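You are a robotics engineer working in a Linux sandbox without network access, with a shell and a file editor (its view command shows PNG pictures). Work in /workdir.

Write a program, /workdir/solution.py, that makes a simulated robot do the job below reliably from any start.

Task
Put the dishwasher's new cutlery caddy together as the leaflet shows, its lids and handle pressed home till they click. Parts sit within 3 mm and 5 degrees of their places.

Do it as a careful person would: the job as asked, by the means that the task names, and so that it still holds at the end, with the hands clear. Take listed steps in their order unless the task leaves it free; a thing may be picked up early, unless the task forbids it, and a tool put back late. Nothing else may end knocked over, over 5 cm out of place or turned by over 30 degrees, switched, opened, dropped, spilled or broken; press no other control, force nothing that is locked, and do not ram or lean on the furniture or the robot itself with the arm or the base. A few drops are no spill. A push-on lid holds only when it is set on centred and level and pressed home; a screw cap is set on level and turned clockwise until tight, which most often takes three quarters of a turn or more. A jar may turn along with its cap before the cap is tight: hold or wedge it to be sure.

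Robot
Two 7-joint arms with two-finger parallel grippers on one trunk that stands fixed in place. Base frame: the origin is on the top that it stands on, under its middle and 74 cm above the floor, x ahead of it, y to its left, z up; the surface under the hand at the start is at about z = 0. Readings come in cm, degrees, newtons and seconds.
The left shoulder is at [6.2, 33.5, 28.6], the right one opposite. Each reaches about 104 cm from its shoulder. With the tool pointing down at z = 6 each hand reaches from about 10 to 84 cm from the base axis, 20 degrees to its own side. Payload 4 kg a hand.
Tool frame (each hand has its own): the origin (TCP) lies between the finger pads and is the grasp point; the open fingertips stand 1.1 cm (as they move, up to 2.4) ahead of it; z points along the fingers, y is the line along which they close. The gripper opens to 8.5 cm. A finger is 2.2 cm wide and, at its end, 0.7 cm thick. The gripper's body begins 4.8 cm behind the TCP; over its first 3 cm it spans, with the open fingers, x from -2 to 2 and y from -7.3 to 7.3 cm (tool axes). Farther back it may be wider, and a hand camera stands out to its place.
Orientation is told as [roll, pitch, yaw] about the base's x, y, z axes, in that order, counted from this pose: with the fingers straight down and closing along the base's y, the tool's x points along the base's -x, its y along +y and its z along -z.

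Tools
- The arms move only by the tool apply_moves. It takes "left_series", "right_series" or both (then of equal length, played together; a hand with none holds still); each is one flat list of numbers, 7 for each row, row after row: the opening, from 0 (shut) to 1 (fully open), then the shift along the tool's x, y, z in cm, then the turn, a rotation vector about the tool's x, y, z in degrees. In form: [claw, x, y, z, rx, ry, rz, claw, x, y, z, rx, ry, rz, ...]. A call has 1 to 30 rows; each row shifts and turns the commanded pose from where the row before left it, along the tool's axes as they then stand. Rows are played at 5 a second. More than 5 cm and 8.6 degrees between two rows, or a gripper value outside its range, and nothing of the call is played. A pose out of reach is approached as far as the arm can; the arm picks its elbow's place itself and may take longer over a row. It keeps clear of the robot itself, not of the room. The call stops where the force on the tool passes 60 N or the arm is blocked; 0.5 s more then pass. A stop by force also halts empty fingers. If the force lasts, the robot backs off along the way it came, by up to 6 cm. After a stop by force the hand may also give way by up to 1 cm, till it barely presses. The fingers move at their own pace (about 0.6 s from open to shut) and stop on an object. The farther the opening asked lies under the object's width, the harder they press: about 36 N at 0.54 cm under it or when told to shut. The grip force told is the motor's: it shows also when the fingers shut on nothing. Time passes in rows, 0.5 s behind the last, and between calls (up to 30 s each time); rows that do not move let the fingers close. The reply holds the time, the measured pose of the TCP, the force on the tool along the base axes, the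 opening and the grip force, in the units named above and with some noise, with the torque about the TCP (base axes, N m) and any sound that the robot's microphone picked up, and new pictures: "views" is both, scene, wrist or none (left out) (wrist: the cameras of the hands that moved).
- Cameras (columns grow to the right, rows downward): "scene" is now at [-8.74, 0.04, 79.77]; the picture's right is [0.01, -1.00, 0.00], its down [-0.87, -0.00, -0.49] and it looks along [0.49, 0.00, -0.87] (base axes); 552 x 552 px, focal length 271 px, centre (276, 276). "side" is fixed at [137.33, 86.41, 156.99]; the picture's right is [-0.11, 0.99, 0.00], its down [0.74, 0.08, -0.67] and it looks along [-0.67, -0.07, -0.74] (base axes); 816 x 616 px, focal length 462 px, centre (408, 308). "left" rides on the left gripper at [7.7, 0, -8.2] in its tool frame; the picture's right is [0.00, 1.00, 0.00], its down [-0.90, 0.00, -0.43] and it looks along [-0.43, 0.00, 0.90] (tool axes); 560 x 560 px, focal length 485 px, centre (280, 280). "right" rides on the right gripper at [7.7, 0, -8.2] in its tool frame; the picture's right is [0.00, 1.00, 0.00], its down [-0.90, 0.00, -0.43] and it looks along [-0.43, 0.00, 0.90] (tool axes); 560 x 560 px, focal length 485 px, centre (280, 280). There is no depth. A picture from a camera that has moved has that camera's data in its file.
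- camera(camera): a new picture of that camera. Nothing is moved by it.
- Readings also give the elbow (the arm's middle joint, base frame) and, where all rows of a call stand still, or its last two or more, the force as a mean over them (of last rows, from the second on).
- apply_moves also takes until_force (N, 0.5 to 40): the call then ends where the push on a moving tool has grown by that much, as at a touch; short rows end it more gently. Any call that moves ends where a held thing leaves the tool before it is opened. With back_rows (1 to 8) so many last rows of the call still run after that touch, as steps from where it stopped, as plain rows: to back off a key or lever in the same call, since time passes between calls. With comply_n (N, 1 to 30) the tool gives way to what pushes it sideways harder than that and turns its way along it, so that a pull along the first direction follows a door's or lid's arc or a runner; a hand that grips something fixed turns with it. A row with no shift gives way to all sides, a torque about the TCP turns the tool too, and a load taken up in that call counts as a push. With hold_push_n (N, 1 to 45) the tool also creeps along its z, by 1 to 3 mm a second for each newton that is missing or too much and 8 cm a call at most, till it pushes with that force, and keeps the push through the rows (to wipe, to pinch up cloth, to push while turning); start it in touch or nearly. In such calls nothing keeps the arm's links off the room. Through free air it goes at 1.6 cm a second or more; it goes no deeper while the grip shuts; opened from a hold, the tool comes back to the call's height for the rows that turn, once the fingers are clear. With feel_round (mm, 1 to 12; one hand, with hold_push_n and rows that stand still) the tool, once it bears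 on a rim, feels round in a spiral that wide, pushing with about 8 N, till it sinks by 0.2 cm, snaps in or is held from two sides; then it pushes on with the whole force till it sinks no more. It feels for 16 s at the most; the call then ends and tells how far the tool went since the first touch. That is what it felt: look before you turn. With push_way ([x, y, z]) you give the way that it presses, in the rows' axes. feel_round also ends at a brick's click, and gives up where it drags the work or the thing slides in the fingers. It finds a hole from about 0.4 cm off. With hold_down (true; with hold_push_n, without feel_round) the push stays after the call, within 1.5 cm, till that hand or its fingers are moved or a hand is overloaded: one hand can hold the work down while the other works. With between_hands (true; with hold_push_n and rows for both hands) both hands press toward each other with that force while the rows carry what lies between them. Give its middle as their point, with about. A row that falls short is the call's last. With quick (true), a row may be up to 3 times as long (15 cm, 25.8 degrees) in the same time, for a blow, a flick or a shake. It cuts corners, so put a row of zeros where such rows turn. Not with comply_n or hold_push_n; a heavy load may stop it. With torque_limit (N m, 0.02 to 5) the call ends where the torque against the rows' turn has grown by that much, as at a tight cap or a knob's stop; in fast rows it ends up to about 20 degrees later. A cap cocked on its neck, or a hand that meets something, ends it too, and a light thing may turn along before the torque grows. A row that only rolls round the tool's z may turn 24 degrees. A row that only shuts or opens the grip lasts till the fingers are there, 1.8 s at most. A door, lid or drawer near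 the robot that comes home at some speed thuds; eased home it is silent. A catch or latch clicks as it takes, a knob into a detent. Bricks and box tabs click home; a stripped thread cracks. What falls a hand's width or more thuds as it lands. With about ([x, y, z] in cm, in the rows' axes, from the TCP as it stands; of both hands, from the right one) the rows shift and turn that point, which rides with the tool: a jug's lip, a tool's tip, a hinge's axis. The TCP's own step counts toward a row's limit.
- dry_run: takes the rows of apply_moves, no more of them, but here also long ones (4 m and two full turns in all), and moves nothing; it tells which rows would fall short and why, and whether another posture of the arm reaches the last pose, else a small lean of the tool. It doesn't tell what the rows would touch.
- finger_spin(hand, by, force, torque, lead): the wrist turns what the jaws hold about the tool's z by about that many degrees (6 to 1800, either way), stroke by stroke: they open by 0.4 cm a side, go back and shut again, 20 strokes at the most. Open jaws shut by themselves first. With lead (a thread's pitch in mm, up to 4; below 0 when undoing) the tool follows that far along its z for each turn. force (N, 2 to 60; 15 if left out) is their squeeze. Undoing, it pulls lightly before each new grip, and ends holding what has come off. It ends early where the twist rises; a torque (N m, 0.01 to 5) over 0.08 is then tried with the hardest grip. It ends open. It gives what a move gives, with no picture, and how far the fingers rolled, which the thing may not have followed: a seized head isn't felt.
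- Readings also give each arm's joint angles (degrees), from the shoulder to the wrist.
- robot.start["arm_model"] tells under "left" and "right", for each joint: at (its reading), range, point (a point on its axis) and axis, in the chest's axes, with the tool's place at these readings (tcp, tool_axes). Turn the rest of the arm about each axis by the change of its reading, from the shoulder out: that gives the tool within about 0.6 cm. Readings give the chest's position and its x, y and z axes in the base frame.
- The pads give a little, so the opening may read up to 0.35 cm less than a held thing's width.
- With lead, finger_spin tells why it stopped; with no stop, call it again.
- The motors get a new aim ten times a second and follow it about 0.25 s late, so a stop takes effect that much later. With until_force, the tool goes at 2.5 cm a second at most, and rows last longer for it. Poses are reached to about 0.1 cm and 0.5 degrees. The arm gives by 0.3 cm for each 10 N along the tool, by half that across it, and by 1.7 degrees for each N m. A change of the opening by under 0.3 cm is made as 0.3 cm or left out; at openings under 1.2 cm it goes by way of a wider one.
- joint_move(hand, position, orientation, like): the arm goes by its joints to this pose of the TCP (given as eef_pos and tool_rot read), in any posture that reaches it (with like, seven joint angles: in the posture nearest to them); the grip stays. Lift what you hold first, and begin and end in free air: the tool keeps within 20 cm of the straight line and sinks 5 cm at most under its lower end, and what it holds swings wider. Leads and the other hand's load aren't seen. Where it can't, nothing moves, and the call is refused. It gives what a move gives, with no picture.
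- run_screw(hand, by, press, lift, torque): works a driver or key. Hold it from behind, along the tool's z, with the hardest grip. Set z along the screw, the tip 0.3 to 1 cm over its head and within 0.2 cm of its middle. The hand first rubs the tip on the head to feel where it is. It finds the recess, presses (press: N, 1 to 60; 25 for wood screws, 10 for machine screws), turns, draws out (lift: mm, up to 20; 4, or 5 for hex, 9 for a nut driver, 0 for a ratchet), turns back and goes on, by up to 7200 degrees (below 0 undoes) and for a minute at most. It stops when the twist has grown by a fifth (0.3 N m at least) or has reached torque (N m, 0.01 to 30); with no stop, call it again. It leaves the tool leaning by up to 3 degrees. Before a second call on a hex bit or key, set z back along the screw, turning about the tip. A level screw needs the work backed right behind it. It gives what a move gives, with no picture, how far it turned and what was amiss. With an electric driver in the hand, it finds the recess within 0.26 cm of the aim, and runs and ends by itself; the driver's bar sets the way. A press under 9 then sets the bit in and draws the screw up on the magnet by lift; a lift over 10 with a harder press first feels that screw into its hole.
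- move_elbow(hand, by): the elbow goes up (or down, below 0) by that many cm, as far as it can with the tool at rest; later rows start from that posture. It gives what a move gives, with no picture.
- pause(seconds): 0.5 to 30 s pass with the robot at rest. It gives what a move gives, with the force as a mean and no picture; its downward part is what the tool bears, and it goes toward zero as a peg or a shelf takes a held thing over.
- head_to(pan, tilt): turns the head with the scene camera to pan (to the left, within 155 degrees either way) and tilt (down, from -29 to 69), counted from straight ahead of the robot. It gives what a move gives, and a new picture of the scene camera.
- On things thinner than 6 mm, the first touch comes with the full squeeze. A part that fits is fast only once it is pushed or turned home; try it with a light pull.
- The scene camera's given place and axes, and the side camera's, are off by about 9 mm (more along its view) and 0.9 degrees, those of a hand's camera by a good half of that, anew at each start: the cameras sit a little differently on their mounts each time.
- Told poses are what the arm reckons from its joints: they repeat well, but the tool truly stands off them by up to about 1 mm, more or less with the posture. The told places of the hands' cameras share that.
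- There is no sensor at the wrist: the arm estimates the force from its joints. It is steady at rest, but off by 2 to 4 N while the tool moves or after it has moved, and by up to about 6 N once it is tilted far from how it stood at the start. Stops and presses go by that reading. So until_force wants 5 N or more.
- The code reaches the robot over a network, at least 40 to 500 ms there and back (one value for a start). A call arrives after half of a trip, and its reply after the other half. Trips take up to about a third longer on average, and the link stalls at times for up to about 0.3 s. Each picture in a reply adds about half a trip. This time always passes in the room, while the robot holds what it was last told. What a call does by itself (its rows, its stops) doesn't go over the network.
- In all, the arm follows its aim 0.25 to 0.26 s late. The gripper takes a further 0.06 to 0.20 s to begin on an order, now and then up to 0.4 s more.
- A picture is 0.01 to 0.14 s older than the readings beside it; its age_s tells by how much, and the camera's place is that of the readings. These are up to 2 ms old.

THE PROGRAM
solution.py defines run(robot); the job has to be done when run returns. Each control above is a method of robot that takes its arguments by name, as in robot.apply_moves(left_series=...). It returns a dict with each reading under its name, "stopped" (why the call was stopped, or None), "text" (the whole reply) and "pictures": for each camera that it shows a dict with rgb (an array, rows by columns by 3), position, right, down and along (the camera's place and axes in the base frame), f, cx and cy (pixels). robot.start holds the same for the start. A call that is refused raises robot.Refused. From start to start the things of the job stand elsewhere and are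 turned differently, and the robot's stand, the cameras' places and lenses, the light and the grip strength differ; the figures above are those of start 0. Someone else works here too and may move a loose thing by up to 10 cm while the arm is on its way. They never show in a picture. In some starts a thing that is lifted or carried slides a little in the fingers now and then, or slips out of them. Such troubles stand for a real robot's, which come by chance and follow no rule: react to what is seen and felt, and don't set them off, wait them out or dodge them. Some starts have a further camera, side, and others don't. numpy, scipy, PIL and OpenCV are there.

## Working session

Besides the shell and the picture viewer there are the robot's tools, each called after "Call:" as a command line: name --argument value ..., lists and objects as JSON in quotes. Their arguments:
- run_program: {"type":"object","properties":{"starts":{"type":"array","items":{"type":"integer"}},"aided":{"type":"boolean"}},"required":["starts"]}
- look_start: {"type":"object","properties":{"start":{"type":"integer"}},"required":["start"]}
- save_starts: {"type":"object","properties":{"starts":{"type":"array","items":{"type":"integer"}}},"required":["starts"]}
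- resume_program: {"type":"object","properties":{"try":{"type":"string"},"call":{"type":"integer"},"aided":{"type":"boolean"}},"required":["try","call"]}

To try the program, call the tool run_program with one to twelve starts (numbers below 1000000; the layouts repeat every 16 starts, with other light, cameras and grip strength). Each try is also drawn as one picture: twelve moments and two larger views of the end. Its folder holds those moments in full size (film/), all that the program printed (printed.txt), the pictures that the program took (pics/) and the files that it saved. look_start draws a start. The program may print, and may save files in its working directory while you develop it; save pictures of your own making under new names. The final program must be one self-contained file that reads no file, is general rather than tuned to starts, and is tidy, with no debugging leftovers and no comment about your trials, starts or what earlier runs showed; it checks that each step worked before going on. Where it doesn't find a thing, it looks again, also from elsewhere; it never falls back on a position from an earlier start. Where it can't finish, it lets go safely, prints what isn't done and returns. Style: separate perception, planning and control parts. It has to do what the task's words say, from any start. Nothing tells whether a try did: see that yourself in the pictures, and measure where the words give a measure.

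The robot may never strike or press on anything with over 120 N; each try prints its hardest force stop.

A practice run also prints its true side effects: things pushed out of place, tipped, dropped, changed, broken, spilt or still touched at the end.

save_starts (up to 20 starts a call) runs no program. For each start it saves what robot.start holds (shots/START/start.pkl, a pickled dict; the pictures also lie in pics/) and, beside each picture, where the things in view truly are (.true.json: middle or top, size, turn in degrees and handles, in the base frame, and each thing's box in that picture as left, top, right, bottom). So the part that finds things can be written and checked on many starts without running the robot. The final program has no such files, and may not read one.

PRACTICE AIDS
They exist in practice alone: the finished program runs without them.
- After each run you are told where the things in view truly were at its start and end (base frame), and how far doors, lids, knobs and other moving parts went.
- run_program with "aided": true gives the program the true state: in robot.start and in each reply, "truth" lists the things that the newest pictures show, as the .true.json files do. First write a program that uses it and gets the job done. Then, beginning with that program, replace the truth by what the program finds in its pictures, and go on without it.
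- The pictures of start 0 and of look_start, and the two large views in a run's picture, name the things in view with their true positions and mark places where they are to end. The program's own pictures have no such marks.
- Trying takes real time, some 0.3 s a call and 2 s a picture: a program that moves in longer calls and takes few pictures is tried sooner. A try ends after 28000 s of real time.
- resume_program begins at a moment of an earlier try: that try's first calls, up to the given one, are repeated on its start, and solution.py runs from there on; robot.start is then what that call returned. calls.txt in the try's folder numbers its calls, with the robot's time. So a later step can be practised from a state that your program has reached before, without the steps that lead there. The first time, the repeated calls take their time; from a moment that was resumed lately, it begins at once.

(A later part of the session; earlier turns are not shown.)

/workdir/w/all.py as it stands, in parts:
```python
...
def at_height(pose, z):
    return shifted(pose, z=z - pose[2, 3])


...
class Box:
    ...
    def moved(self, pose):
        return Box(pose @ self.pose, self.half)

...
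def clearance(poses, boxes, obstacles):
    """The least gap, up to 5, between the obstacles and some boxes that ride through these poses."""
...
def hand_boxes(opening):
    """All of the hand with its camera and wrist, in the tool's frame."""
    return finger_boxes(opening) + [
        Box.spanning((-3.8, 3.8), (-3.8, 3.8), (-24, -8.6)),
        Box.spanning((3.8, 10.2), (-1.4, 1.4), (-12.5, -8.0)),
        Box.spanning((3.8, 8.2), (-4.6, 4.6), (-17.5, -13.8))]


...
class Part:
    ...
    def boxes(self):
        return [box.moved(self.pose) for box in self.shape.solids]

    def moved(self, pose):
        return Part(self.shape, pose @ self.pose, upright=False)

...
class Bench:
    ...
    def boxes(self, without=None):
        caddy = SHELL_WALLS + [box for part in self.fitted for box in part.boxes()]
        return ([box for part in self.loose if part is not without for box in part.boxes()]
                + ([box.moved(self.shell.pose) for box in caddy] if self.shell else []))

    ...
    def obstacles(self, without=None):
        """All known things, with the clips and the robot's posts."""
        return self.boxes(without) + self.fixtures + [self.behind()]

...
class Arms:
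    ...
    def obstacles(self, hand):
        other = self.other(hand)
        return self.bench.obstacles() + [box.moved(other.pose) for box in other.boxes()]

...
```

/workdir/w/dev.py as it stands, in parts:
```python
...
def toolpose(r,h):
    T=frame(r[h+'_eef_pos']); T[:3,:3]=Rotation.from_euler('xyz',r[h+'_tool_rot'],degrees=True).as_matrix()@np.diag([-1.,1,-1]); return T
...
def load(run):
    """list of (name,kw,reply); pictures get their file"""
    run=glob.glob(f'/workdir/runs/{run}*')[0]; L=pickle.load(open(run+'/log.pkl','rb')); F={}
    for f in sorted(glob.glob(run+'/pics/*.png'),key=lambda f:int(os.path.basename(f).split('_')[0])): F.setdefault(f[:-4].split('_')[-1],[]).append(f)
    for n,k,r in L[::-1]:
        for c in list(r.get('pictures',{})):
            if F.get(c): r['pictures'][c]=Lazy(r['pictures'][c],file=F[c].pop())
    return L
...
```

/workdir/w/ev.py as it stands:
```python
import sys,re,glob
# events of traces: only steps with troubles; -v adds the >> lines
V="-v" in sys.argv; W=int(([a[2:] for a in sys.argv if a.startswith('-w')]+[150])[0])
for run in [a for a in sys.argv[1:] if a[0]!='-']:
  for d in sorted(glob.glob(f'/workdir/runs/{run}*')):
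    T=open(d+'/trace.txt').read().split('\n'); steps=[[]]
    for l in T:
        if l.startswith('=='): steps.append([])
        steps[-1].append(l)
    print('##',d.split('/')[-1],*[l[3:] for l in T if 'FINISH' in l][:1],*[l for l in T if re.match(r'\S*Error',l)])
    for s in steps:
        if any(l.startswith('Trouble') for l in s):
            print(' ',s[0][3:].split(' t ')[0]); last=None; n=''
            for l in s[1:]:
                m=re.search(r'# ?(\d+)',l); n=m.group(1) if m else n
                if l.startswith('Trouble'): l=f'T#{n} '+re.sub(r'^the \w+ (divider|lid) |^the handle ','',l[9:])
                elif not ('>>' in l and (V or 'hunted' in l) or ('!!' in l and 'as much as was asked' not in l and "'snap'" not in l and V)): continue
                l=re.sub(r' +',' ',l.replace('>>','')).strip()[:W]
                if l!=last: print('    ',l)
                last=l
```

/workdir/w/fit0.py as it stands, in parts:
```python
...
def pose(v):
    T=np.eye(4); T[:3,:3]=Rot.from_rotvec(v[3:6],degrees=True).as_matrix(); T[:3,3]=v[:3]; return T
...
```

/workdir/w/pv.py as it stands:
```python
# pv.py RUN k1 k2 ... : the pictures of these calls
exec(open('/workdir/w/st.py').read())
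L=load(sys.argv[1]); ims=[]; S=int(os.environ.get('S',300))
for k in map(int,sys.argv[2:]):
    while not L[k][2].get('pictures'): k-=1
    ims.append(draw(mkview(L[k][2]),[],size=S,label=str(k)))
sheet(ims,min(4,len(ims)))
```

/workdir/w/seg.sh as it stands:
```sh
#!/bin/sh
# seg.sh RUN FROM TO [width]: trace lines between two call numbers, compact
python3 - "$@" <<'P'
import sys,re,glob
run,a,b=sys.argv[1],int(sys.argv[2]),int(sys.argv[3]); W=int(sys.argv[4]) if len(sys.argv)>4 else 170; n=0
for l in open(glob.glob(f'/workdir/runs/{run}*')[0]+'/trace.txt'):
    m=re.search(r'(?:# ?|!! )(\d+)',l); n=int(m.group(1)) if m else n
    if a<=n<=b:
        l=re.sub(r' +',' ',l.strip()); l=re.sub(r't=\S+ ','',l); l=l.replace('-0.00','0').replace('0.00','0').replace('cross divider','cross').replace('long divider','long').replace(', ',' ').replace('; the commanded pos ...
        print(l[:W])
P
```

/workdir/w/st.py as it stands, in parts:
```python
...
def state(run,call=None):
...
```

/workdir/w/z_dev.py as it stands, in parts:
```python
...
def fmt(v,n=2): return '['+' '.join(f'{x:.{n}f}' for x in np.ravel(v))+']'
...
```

Call:
run_program --starts '[47,35]' --aided true

```text
start 47: the program ran to its end; ended at 1275 s after 622 calls; force stops 0; side effects: kid tee was pushed out of place; picture: runs/029_start47/film.png
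truly, at the start (base frame, cm): long divider middle [37.8, -28.0, 5.3], turned -90.0 degrees; cross divider middle [26.5, -28.8, 5.3], turned -90.0 degrees; cross divider middle [26.5, -19.3, 5.3], turned -90.0 degrees; cross divider middle [26.5, -37.8, 5.3], turned -90.0 degrees; blue grid lid middle [29.8, 36.7, 2.0], turned -81.0 degrees; blue grid lid middle [16.8, 41.8, 1.6], turned 121.0 degrees; blue grid lid middle [40.5, 35.6, 2.0], turned -135.0 degrees; blue grid lid middle [35.6, 22.9, 2.0], turned 39.0 degrees; orange grid lid middle [24.2, 4.4, 2.0], turned 2.0 degrees; orange grid lid middle [14.1, -14.2, 1.2], turned -72.0 degrees; caddy handle middle [45.0, -26.0, 5.9], turned -90.0 degrees; caddy leaflet middle [59.9, -1.3, 13.3], turned -91.0 degrees; cutlery caddy shell middle [36.0, 0.0, 5.6], turned -90.0 degrees; brown parts board middle [33.5, 0.0, 1.5], turned -90.0 degrees
truly, at the end (base frame, cm): long divider middle [36.3, 0.0, 5.7], turned -90.0 degrees; cross divider middle [36.2, 5.9, 5.7], turned -90.0 degrees; cross divider middle [36.2, 0.0, 5.7], turned -90.0 degrees; cross divider middle [36.2, -6.0, 5.7], turned -90.0 degrees; blue grid lid middle [33.4, -3.0, 10.9], turned -91.0 degrees; blue grid lid middle [33.4, 2.9, 10.9], turned 90.0 degrees; blue grid lid middle [39.2, 2.9, 10.9], turned -90.0 degrees; blue grid lid middle [39.2, -3.0, 10.9], turned 90.0 degrees; orange grid lid middle [39.2, -8.9, 10.9], turned -90.0 degrees; orange grid lid middle [33.4, 8.8, 10.9], turned 90.0 degrees; caddy handle middle [36.3, 0.0, 12.9], turned -90.0 degrees
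calls 622 real 2419 cpu 275

start 35: the program ran to its end; ended at 570 s after 250 calls; force stops 0; side effects: none; picture: runs/029_start35/film.png
truly, at the start (base frame, cm): long divider middle [37.8, -38.0, 5.3], turned -90.0 degrees; cross divider middle [26.5, -38.8, 5.3], turned -90.0 degrees; cross divider middle [26.5, -29.3, 5.3], turned -90.0 degrees; cross divider middle [26.5, -47.8, 5.3], turned -90.0 degrees; blue grid lid middle [32.7, 27.1, 2.0], turned -17.0 degrees; blue grid lid middle [17.1, 30.7, 1.6], turned -5.0 degrees; blue grid lid middle [42.3, 28.8, 2.0], turned 29.0 degrees; blue grid lid middle [35.4, 15.2, 2.0], turned -175.0 degrees; orange grid lid middle [20.7, -4.8, 2.0], turned 143.0 degrees; orange grid lid middle [17.6, -22.4, 1.7], turned 116.0 degrees; caddy handle middle [45.0, -36.0, 5.9], turned -90.0 degrees; caddy leaflet middle [59.5, -10.0, 13.3], turned -90.0 degrees; cutlery caddy shell middle [36.0, -10.0, 5.6], turned -90.0 degrees; teal t-shirt middle [31.1, -66.7, 3.2], its own corners (two of the hem, then the upper outer ends) [[31.5, -74.6, 0.1], [30.7, -67.4, 0.1], [40.9, -61.8, 0.1], [23.4, -72.2, 0.1]], the middle of its top edge [33.3, -58.3, 0.5], 21% lying open; brown parts board middle [33.5, -10.0, 1.5], turned -90.0 degrees
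truly, at the end (base frame, cm): long divider middle [36.0, -10.0, 5.7], turned 90.0 degrees; cross divider middle [36.0, -4.1, 5.7], turned -90.0 degrees; cross divider middle [35.9, -10.0, 5.7], turned -90.0 degrees; cross divider middle [38.9, 6.5, 1.0], turned 96.0 degrees; blue grid lid middle [32.7, 27.1, 2.0], turned -17.0 degrees; blue grid lid middle [17.1, 30.7, 1.6], turned -6.0 degrees; blue grid lid middle [42.3, 28.8, 2.0], turned 29.0 degrees; blue grid lid middle [35.4, 15.2, 2.0], turned -175.0 degrees; orange grid lid middle [20.7, -4.8, 2.0], turned 143.0 degrees; orange grid lid middle [17.6, -22.4, 1.7], turned 116.0 degrees; caddy handle middle [45.0, -36.0, 5.9], turned -90.0 degrees; teal t-shirt middle [31.1, -66.7, 3.2], its own corners (two of the hem, then the upper outer ends) [[31.5, -74.6, 0.1], [30.7, -67.4, 0.1], [40.9, -61.8, 0.1], [23.4, -72.2, 0.1]], the middle of its top edge [33.3, -58.3, 0.5], 21% lying open
calls 250 real 654 cpu 104
```

```bash
cd /workdir; python3 w/ev.py 029 -v -w150 | head -70
```

```text
## 029_start35 FINISH 3 of 11
  cross divider [0.00 -5.90 -0.05] # 106
     !! 115 285.3 stopped in row 9 (right hand): the held thing left the tool; the commanded pose is now the measured one {'heard': 'thud'}
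     T#113 slipped out of the fingers
     #128 locate[hunt] of 2285 0.87/998 mid[35.92 -27.98 2.96] h1 t114 | true [35.9, -28.0, 3.0] yaw 94.0 tilt 114
     #138 locate[study] of 2106 0.81/1929 mid[35.92 -27.97 2.98] h1 t114 | true [35.9, -28.0, 3.0] yaw 94.0 tilt 114
     hunted # 138 fallen mid[35.92 -27.97 2.98] h1 t114 | true [35.9, -28.0, 3.0] yaw 94.0 tilt 114
     #149 locate[study] of 2409 0.78/2180 mid[35.92 -27.97 2.99] h1 t114 | true [35.9, -28.0, 3.0] yaw 94.0 tilt 114
     #151 take right grasp[-4.4 0.0 -10.1] z[0.0 0.0 1.0] w0.4 d1.4 sk-22 at[32 -33 6] dir[0.0 0.7 -0.7]
     #160 taken o=0.7 mid[35.93 -27.96 3.01] h1 t114 | true [35.9, -27.9, 3.0] yaw 94.0 tilt 115
     !! 163 384.2 stopped in row 5 (right hand): the held thing left the tool; the commanded pose is now the measured one {}
     T#161 slipped out of the fingers
     #178 locate[hunt] of 1053 0.79/735 mid[32.39 -30.52 2.96] h-1 t65 | true [32.4, -30.5, 3.0] yaw -86.0 tilt 65
     #188 locate[study] of 2375 0.81/2186 mid[32.38 -30.47 2.98] h-1 t66 | true [32.4, -30.5, 3.0] yaw -86.0 tilt 65
     hunted # 188 fallen mid[32.38 -30.47 2.98] h-1 t66 | true [32.4, -30.5, 3.0] yaw -86.0 tilt 65
     #199 locate[study] of 2438 0.82/2195 mid[32.35 -30.47 2.94] h-1 t65 | true [32.4, -30.5, 3.0] yaw -86.0 tilt 65
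     #201 take right grasp[-4.3 0.0 0.9] z[0.4 0.0 -0.9] w0.4 d1.4 sk22 at[28 -26 6] dir[0.3 -0.6 -0.7]
     #208 taken o=0.94 mid[32.39 -30.48 2.98] h-1 t66 | true [32.4, -30.6, 3.1] yaw -85.0 tilt 64
     #221 locate[study] of 2467 0.79/1526 mid[43.42 16.44 21.41] h70 t36 | true [43.4, 16.4, 21.4] yaw -10.0 tilt 36
     T#221 lies otherwise than it seemed
     T#221 the right hand has no free way to its goal
     T#223 the right hand has no free way to its goal
     T#225 the right hand has no free way to its goal
     T#227 the right hand has no free way to its goal
     T#229 the right hand has no free way to its goal
     T#231 the right hand has no free way to its goal
     T#233 the right hand has no free way to its goal
     T#235 the right hand has no free way to its goal
     T#237 the right hand has no free way to its goal
## 029_start47 FINISH 11 of 11
  cross divider [0.00 0.00 -0.05] # 59
     !! 67 165.5 stopped in row 3 (right hand): the held thing left the tool; the commanded pose is now the measured one {}
     T#66 slipped out of the fingers
     hunted # 72 upright mid[26.63 -18.86 5.35] h0 t1 | true [26.6, -19.3, 5.3] yaw -90.0 tilt 4
  blue lid [2.90 -2.95 0.30] # 137
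     T#144 has moved
     hunted # 150 upright mid[26.04 23.69 2.04] h-47 t0 | true [26.2, 23.6, 2.0] yaw 44.0 tilt 0
  handle [0.00 0.00 7.70] # 276
     T#353 does not go in
     !! 356 662.9 stopped in row 15 (right hand): the held thing left the tool; the commanded pose is now the measured one {'heard': 'thud'}
     T#354 slipped out of the fingers
     #370 locate[hunt] of 2984 0.80/423 mid[47.87 -44.42 1.24] h178 t95 | true [47.9, -44.5, 1.2] yaw 177.0 tilt 92
     #388 locate[hunt] of 2658 none
     #398 locate[hunt] of 1934 0.58/367 mid[42.90 -53.08 2.16] h178 t102 | true [47.9, -44.5, 1.2] yaw 177.0 tilt 92
     #408 locate[study] of 2718 0.56/145 mid[43.74 -53.16 2.22] h178 t101 | true [47.9, -44.5, 1.2] yaw 177.0 tilt 92
     hunted # 408 fallen mid[43.74 -53.16 2.22] h178 t101 | true [47.9, -44.5, 1.2] yaw 177.0 tilt 92
     #419 locate[study] of 2211 0.58/196 mid[43.09 -52.90 0.18] h178 t71 | true [47.9, -44.5, 1.2] yaw 177.0 tilt 92
     T#419 lies otherwise than it seemed
     #433 locate[study] of 2359 0.58/188 mid[43.57 -52.88 0.08] h178 t68 | true [47.9, -44.5, 1.2] yaw 177.0 tilt 92
     #435 take right grasp[4.3 0.6 -0.6] z[-0.4 -0.9 0.0] w1.2 d2.6 sk0 at[40 -49 2] dir[0.4 0.3 -0.9]
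     #445 taken o=1.39 mid[43.94 -53.06 0.59] h178 t72 | true [48.1, -44.7, 2.5] yaw 176.0 tilt 108
     T#446 the left hand has no free way to its goal
     !! 493 945.4 stopped in row 9 (right hand): the held thing left the tool; the commanded pose is now the measured one {}
     T#489 slipped out of the fingers
     #509 locate[hunt] of 2338 0.70/395 mid[33.71 0.65 14.26] h36 t98 | true [36.2, -1.8, 8.5] yaw -145.0 tilt 11
     #519 locate[study] of 1886 0.72/752 mid[36.22 -1.87 8.47] h36 t11 | true [36.2, -1.8, 8.5] yaw -145.0 tilt 11
     hunted # 519 fallen mid[36.22 -1.87 8.47] h36 t11 | true [36.2, -1.8, 8.5] yaw -145.0 tilt 11
     #530 locate[study] of 1242 0.73/519 mid[36.23 -1.82 8.47] h36 t11 | true [36.2, -1.8, 8.5] yaw -145.0 tilt 11
     #532 take right grasp[-12.6 0.6 -3.7] z[0.0 -0.9 -0.4] w0.7 d2.6 sk0 at[26 -9 9] dir[0.5 -0.7 -0.5]
     #540 taken o=0.8 mid[36.22 -1.84 8.44] h36 t12 | true [36.2, -1.8, 8.5] yaw -145.0 tilt 11
     #555 locate[study] of 2314 0.80/695 mid[32.02 -18.72 19.55] h162 t14 | true [32.1, -18.8, 19.6] yaw -17.0 tilt 15
     #557 take left grasp[-0.0 -0.0 -0.5] z[0.0 0.0 -1.0] w1.6 d2.9 sk0.0 FINAL at[33 -18 24] dir[-0.2 -0.2 -1.0]
     #561 taken o=1.6 mid[32.02 -18.72 19.55] h162 t14 | true [32.0, -19.1, 19.6] yaw -17.0 tilt 15
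     T#612 the caddy could not be measured
```

```bash
cd /workdir; w/seg.sh 029_start47 276 297 210 | head -24; w/seg.sh 029_start47 350 388 150 | head; w/seg.sh 029_start35 221 226 170
```

```text
#276 refine shell 0.88/326 at[36.00 0.12 10.38] h0.1 t0.0
#276 fit[seated] orange lid 0.97/137 d[-0.02 0.05 -0.14 -0.14 -0.04 -0.35] at[33.07 9.02 10.54]
== handle [0 0 7.70] # 276 t 556.9 real 632
-- work # 276
#281 refine handle 0.73/184 at[45.05 -25.96 10.99] h-89.8 t0.4
#281 take right grasp[-0.0 -0.0 -0.5] z[0.0 0.0 -1.0] w1.6 d2.9 sk0.0 FINAL at[45 -26 10] dir[0.0 -0.0 -1.0]
#282 fit[take] handle 0.73/288 d[0.07 -0.07 -0.10 -0.24 0.06 -0.04] at[44.98 -26.02 10.89]
#282 fit[take] handle 0.92/104 d[0 0 -0.01 0 0 0] at[44.98 -26.02 10.88]
#284 push([0 0 -3.90],8) free r [44.94 -26.04 10.29] rot[0.1 -0.2 -89.6] F[-0.5 -0.5 0.4] o=4.0
#284 centre err[-0.03 -0.03] rot[-0.1 -0.2 -0.3] r [44.94 -26.04 10.29] rot[0.1 -0.2 -89.6] F[-0.5 -0.5 0.4] o=4.0
#285 opening(0.0) r [44.95 -26.04 10.28] rot[0.1 -0.2 -89.6] F[-0.6 -0.5 0.5] o=1.56
#286 lift(4.0) r [44.94 -26.04 14.32] rot[0.1 -0.2 -89.6] F[2.4 0.3 -0.6] o=1.6 | true [45.0 -26.0 8.7] yaw -90.0 tilt 0 rel [0.06 0.05 5.62]
#288 fit[hover] shell 0.94/117 d[0.07 0 -0.09 0 0 0.31] at[36.07 0.12 10.30]
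#288 hover r [35.84 0.14 22.72] rot[0.1 -0.2 -89.6] F[0.7 0.3 -1.6] o=1.6 | true [35.9 0.2 17.1] yaw -90.0 tilt 0 rel [0.08 0.05 5.62]
grip [0.02 0 -0.61 -0.31 0 -180] [58.8 22.9 15.4 93.4 -6.3 64.6 48.5] goal [36.07 0.10 17.39]
#290 push([0 0 -2.02],6) free r [35.99 0.04 20.75] rot[0.1 -0.3 -89.7] F[0.4 -1.7 0.4] o=1.6 | true [36.0 0.1 15.2] yaw -90.0 tilt 0 rel [0.09 0 5.55]
#292 centre err[-0.02 -0.02] rot[-0.0 -0.3 -0.0] r [36.05 0.13 20.81] rot[0.0 -0.5 -89.6] F[0.0 -4.4 2.1] o=1.6 | true [36.1 0.1 15.2] yaw -90.0 tilt 0 rel [0.02 0.05 5.61]
#293 push([0 0 -4.56],6) HIT r [36.02 0.13 20.74] rot[0.1 -0.6 -89.6] F[1.7 -2.7 0.2] o=1.6 | true [36.0 0.1 15.2] yaw -90.0 tilt 0 rel [0.03 -0.03 5.54]
#296 push([0 0 -4.60],6) HIT r [36.21 0.64 20.98] rot[0.0 -0.2 -89.6] F[1.0 -1.2 -1.0] o=1.6 | true [36.2 0.7 15.4] yaw -90.0 tilt 0 rel [0.08 -0.01 5.58]
#350 push([0 0 -2.50],6) HIT r [36.07 -0.13 18.64] rot[0.3 0.1 -89.4] F[0.2 2.7 0.3] o=1.6 | true [36.1 0.0 13.1] yaw -89.0 tilt 0 rel [0.12 0 5.54]
#353 push([0 0 -2.50],6) HIT r [36.23 -0.27 18.62] rot[-0.1 -0.4 -89.9] F[-0.6 0.3 -0.2] o=1.6 | true [36.2 -0.2 13.0] yaw -90.0 tilt 0 rel [0.11 -0.0
Trouble: the handle does not go in
-- review # 353
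#354 lift(7.4) r [36.34 -0.30 26.05] rot[-0.1 -0.4 -89.9] F[-0.1 -1.0 -1.6] o=1.6 | true [36.3 -0.2 20.5] yaw -90.0 tilt 0 rel [0.14 -0.03 5.55]
!! 356 662.9 stopped in row 15 (right hand): the held thing left the tool {'heard': 'thud'}
Trouble: the handle slipped out of the fingers
-- review # 356
#359 refine shell 0.95/279 at[36.28 -0.21 10.32] h0.3 t0.0
#359 fit[seated] handle 0.27/170 d[-0.03 0.05 0.01 0.23 0 -0.04] at[36.24 -0.25 18.03]
>> #221 locate[study] of 2467 0.79/1526 mid[43.42 16.44 21.41] h70 t36 | true [43.4 16.4 21.4] yaw -10.0 tilt 36
Trouble: the cross lies otherwise than it seemed
-- review # 221
Trouble: the right hand has no free way to its goal
-- review # 223
Trouble: the right hand has no free way to its goal
-- review # 225
Trouble: the right hand has no free way to its goal
```

```bash
cd /workdir; export OMP_NUM_THREADS=1 OPENBLAS_NUM_THREADS=1; S=330 python3 w/pv.py 029_start47 287 362 374 400 411 437 455 612
```

```text
(no output)
```

View /workdir/w/a.png

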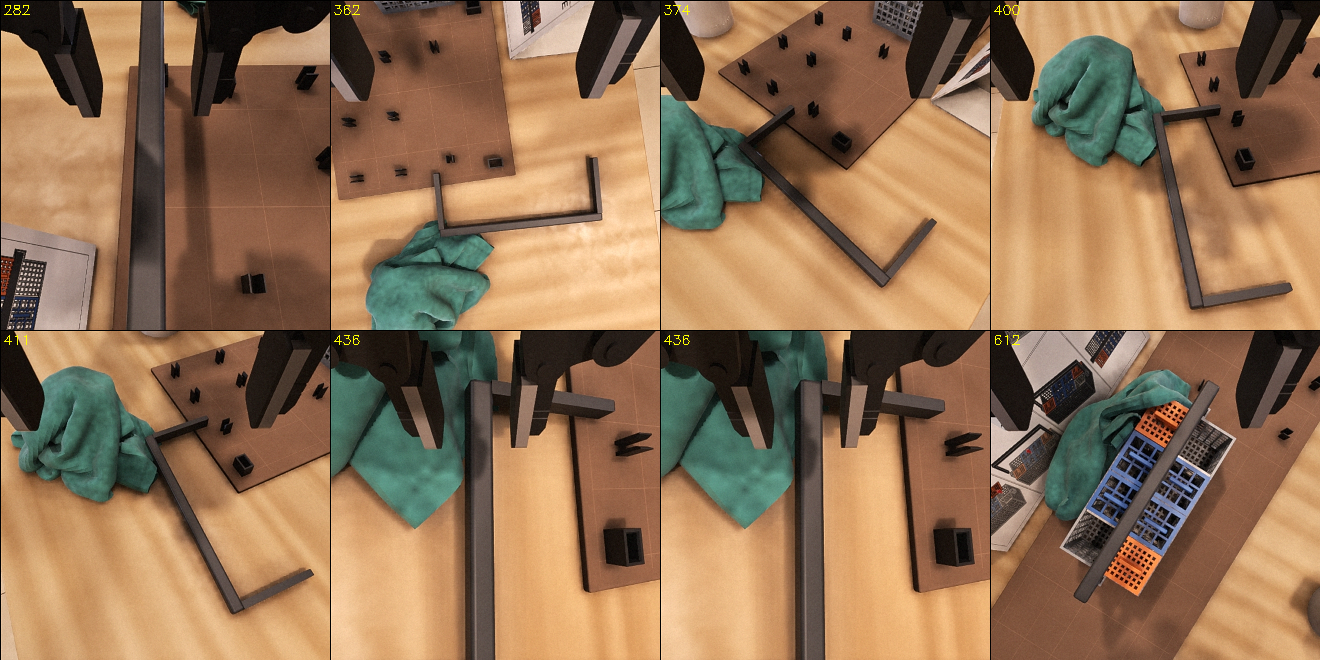

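```bash
cd /workdir; export OMP_NUM_THREADS=1 OPENBLAS_NUM_THREADS=1; grep -h "?? dry" runs/029*/trace.txt | cut -c1-150 | head -12; cat > w/t15.py <<'E'
exec(open('/workdir/w/st.py').read())
L,hands,b,st=state('029_start35',221); r=L[221][2]
for h in hands: h.pose=toolpose(r,h.side); print(h.side,fmt(h.pose[:3,3],0),fmt(h.pose[:3,2],1),r[h.side+'_joint angles'],r[h.side+'_opening'])
print([ (n,list(k)[:1]) for n,k,_ in L[221:226]])
l,h=hands; boxes=hand_boxes(.9)+h.load.boxes()
print('leaflet',b.leaflet is not None,b.back)
for z in (26,30,35,40,45):
    p=at_height(h.pose,z); print(z,clearance([p],boxes,b.obstacles()),clearance([p],boxes,[x.moved(l.pose) for x in hand_boxes(8.5)]))
L,hands,b,st=state('029_start47',446); r=L[446][2]
for h in hands: h.pose=toolpose(r,h.side); print(h.side,fmt(h.pose[:3,3],0),fmt(h.pose[:3,2],1),r[h.side+'_joint angles'],r[h.side+'_opening'])
E
ls runs/029_start47/state* | tail -9 | xargs -n1 basename | tr '\n' ' '; python3 w/t15.py 2>&1 | tail -12
```

```text
   ?? dry 450 l 19 row 1 (row 1: joint 6 at its end (1 is at the shoulder); short by 0.7 cm and 0.0 degrees; another posture of t
   ?? dry 542 r 16 row 6, 7, 8, 9, 10, 11, 12, 13, 14, 15, 16 (row 6: joint 6 at its end (1 is at the shoulder); short by 1.7 cm 
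state422.pkl state489.pkl state493.pkl state519.pkl state59.pkl state612.pkl state67.pkl state72.pkl state94.pkl leaflet True 48.80851397796258
26 5.0 3.6219595350837355
30 5.0 2.5808420336555358
35 5.0 1.865760833317302
40 5.0 0.5048283285109958
45 5.0 0.023634462080313945
Traceback (most recent call last):
  File "/workdir/w/t15.py", line 9, in <module>
    L,hands,b,st=state('029_start47',446); r=L[446][2]
                 ~~~~~^^^^^^^^^^^^^^^^^^^
  File "<string>", line 8, in state
FileNotFoundError: [Errno 2] No such file or directory: '/workdir/runs/029_start47/state446.pkl'
```

```bash
cd /workdir; w/seg.sh 029_start35 152 165 200 | tail -8;  w/seg.sh 029_start35 206 211 200; w/seg.sh 029_start47 370 378 200; python3 - <<'E'
import pickle
L=pickle.load(open('/workdir/runs/029_start35/log.pkl','rb'))
for k in list(range(158,165))+list(range(207,213)):
    n,kw,r=L[k]; print(k,n,r.get('t'),r.get('right_opening'),r.get('right_gripper_force'),r.get('right_eef_pos'),r.get('right_force'))
E
```

```text
#155 centre err[-0.03 -0.01] rot[-0.1 -0.1 -0.0] r [31.52 -34.31 7.33] rot[-43.7 1.5 -178.7] F[0.7 0.1 -3.1] o=2.81
#156 push([0.01 1.66 -1.74],8) free r [31.57 -32.64 5.62] rot[-43.8 1.5 -178.7] F[-0.3 1.9 0.3] o=2.81
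#160 opening(0.0) r [31.49 -32.66 5.83] rot[-44.5 1.4 -178.7] F[0.5 1.8 1.6] o=0.7
>> #160 taken o=0.7 mid[35.93 -27.96 3.01] h1 t114 | true [35.9 -27.9 3.0] yaw 94.0 tilt 115
#161 push([1.58 1.58 4.47],20) free r [33.14 -31.09 10.11] rot[-43.7 1.5 -178.7] F[-0.1 -0.1 -2.3] o=0.39 | true [37.5 -27.0 6.1] yaw 93.0 tilt 136 rel [4.35 -0.03 5.74]
!! 163 384.2 stopped in row 5 (right hand): the held thing left the tool {}
Trouble: the cross slipped out of the fingers
-- review # 163
#208 opening(0.0) r [28.12 -26.05 6.15] rot[45.7 7.5 -160.2] F[1.6 -0.1 3.4] o=0.94
>> #208 taken o=0.94 mid[32.39 -30.48 2.98] h-1 t66 | true [32.4 -30.6 3.1] yaw -85.0 tilt 64
#209 push([-2.76 -2.76 3.12],20) free r [25.46 -28.57 9.04] rot[44.4 7.1 -159.9] F[2.9 0.1 -2.0] o=0.39 | true [29.9 -31.8 4.8] yaw -77.0 tilt 45 rel [2.51 0.05 6.47]
>> #370 locate[hunt] of 2984 0.80/423 mid[47.87 -44.42 1.24] h178 t95 | true [47.9 -44.5 1.2] yaw 177.0 tilt 92
#377 lift(4.6) r [51.77 -56.81 29.93] rot[0.0 -5.1 132.7] F[1.2 -0.2 -2.2] o=8.48
untwist right [-28.6 33.0 0.2 62.8 -1.9 89.1 -18.6]
158 apply_moves 372.9 1.95 0.1 [31.51, -32.74, 5.61] [0.3, 0.5, -0.1]
159 apply_moves 374.5 1.6 0.1 [31.54, -32.75, 5.7] [0.4, 1.1, -0.4]
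160 apply_moves 375.8 0.7 42.2 [31.49, -32.66, 5.83] [0.5, 1.8, 1.6]
161 apply_moves 378.9 0.39 37.6 [33.14, -31.09, 10.11] [-0.1, -0.1, -2.3]
162 dry_run None None None None None
163 apply_moves 384.2 0.0 33.5 [33.35, -30.96, 28.44] [1.2, 2.1, -1.1]
164 apply_moves 385.3 0.0 33.3 [33.36, -30.96, 28.44] [0.2, 0.8, -2.4]
207 apply_moves 477.8 1.56 0.1 [28.21, -25.83, 5.87] [3.0, 0.3, -0.8]
208 apply_moves 479.1 0.94 42.2 [28.12, -26.05, 6.15] [1.6, -0.1, 3.4]
209 apply_moves 482.3 0.39 38.2 [25.46, -28.57, 9.04] [2.9, 0.1, -2.0]
210 dry_run None None None None None
211 apply_moves 487.4 0.39 37.6 [39.53, 14.64, 26.9] [2.1, -0.7, -0.5]
212 dry_run None None None None None
```

```bash
cd /workdir; python3 - <<'E'
import pickle,json,glob
L=pickle.load(open('/workdir/runs/029_start47/log.pkl','rb'))
for k in list(range(370,381)):
    n,kw,r=L[k]; print(k,n,r.get('t'),r.get('right_eef_pos'),r.get('right_tool_rot'),list(r.get('pictures',[])))
for f in sorted(glob.glob('/workdir/shots/*/pics/000_scene.true.json'))[:16]:
    T=json.load(open(f)); T=T['things'] if isinstance(T,dict) and 'things' in T else T
    d={t['name']:t for t in T}; l=d.get('caddy leaflet'); s=d.get('cutlery caddy shell')
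    if l and s: print(f.split('/')[3],[round(a-b,1) for a,b in zip(l['centre'],s['centre'])],l.get('size'),l['yaw'],end='; ')
E
```

```text
370 apply_moves 686.2 [46.85, -36.81, 36.23] [0.1, 25.0, 82.6] ['right']
371 dry_run None None None []
372 apply_moves 710.4 [54.7, -54.15, 25.34] [0.0, -5.1, 132.8] ['right']
373 dry_run None None None []
374 apply_moves 712.4 [52.41, -51.59, 27.4] [0.0, -5.1, 132.7] ['right']
375 dry_run None None None []
376 apply_moves 714.5 [51.76, -56.86, 25.42] [0.0, -5.1, 132.7] ['right']
377 apply_moves 715.6 [51.77, -56.81, 29.93] [0.0, -5.1, 132.7] []
378 joint_move 718.3 [51.75, -56.81, 29.88] [-0.2, -5.2, 132.5] []
379 dry_run None None None []
380 apply_moves 723.3 [46.1, -23.19, 32.98] [0.2, -5.0, -97.8] ['right']
0 [23.5, 0.0, 7.7] [42.0, 19.3, 26.5] -90.0; 1 [23.4, 1.0, 7.7] [42.0, 19.3, 26.5] -90.0; 10 [24.3, 0.3, 7.7] [42.0, 19.3, 26.5] -90.0; 11 [23.5, 0.0, 7.7] [42.0, 19.3, 26.5] -90.0; 12 [23.5, 0.0, 7.7] [42.0, 19.3, 26.5] -90.0; 13 [23.5, 0.0, 7.7] [42.0, 19.3, 26.5] -90.0; 14 [24.5, -5.9, 7.7] [42.0, 19.3, 26.5] -90.0; 15 [23.9, -1.3, 7.7] [42.0, 19.3, 26.5] -91.0; 2 [24.4, 1.2, 7.7] [42.0, 19.3, 26.5] -90.0; 3 [23.5, 0.0, 7.7] [42.0, 19.3, 26.5] -90.0; 4 [23.5, 0.0, 7.7] [42.0, 19.3, 26.5] -90.0; 5 [23.5, 0.0, 7.7] [42.0, 19.3, 26.5] -90.0; 6 [24.2, -2.4, 7.7] [42.0, 19.3, 26.5] -90.0; 7 [23.5, 0.0, 7.7] [42.0, 19.3, 26.5] -90.0; 8 [24.1, 8.1, 7.7] [42.0, 19.3, 26.5] -90.0; 9 [24.0, -1.3, 7.7] [42.0, 19.3, 26.5] -89.0; 
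```

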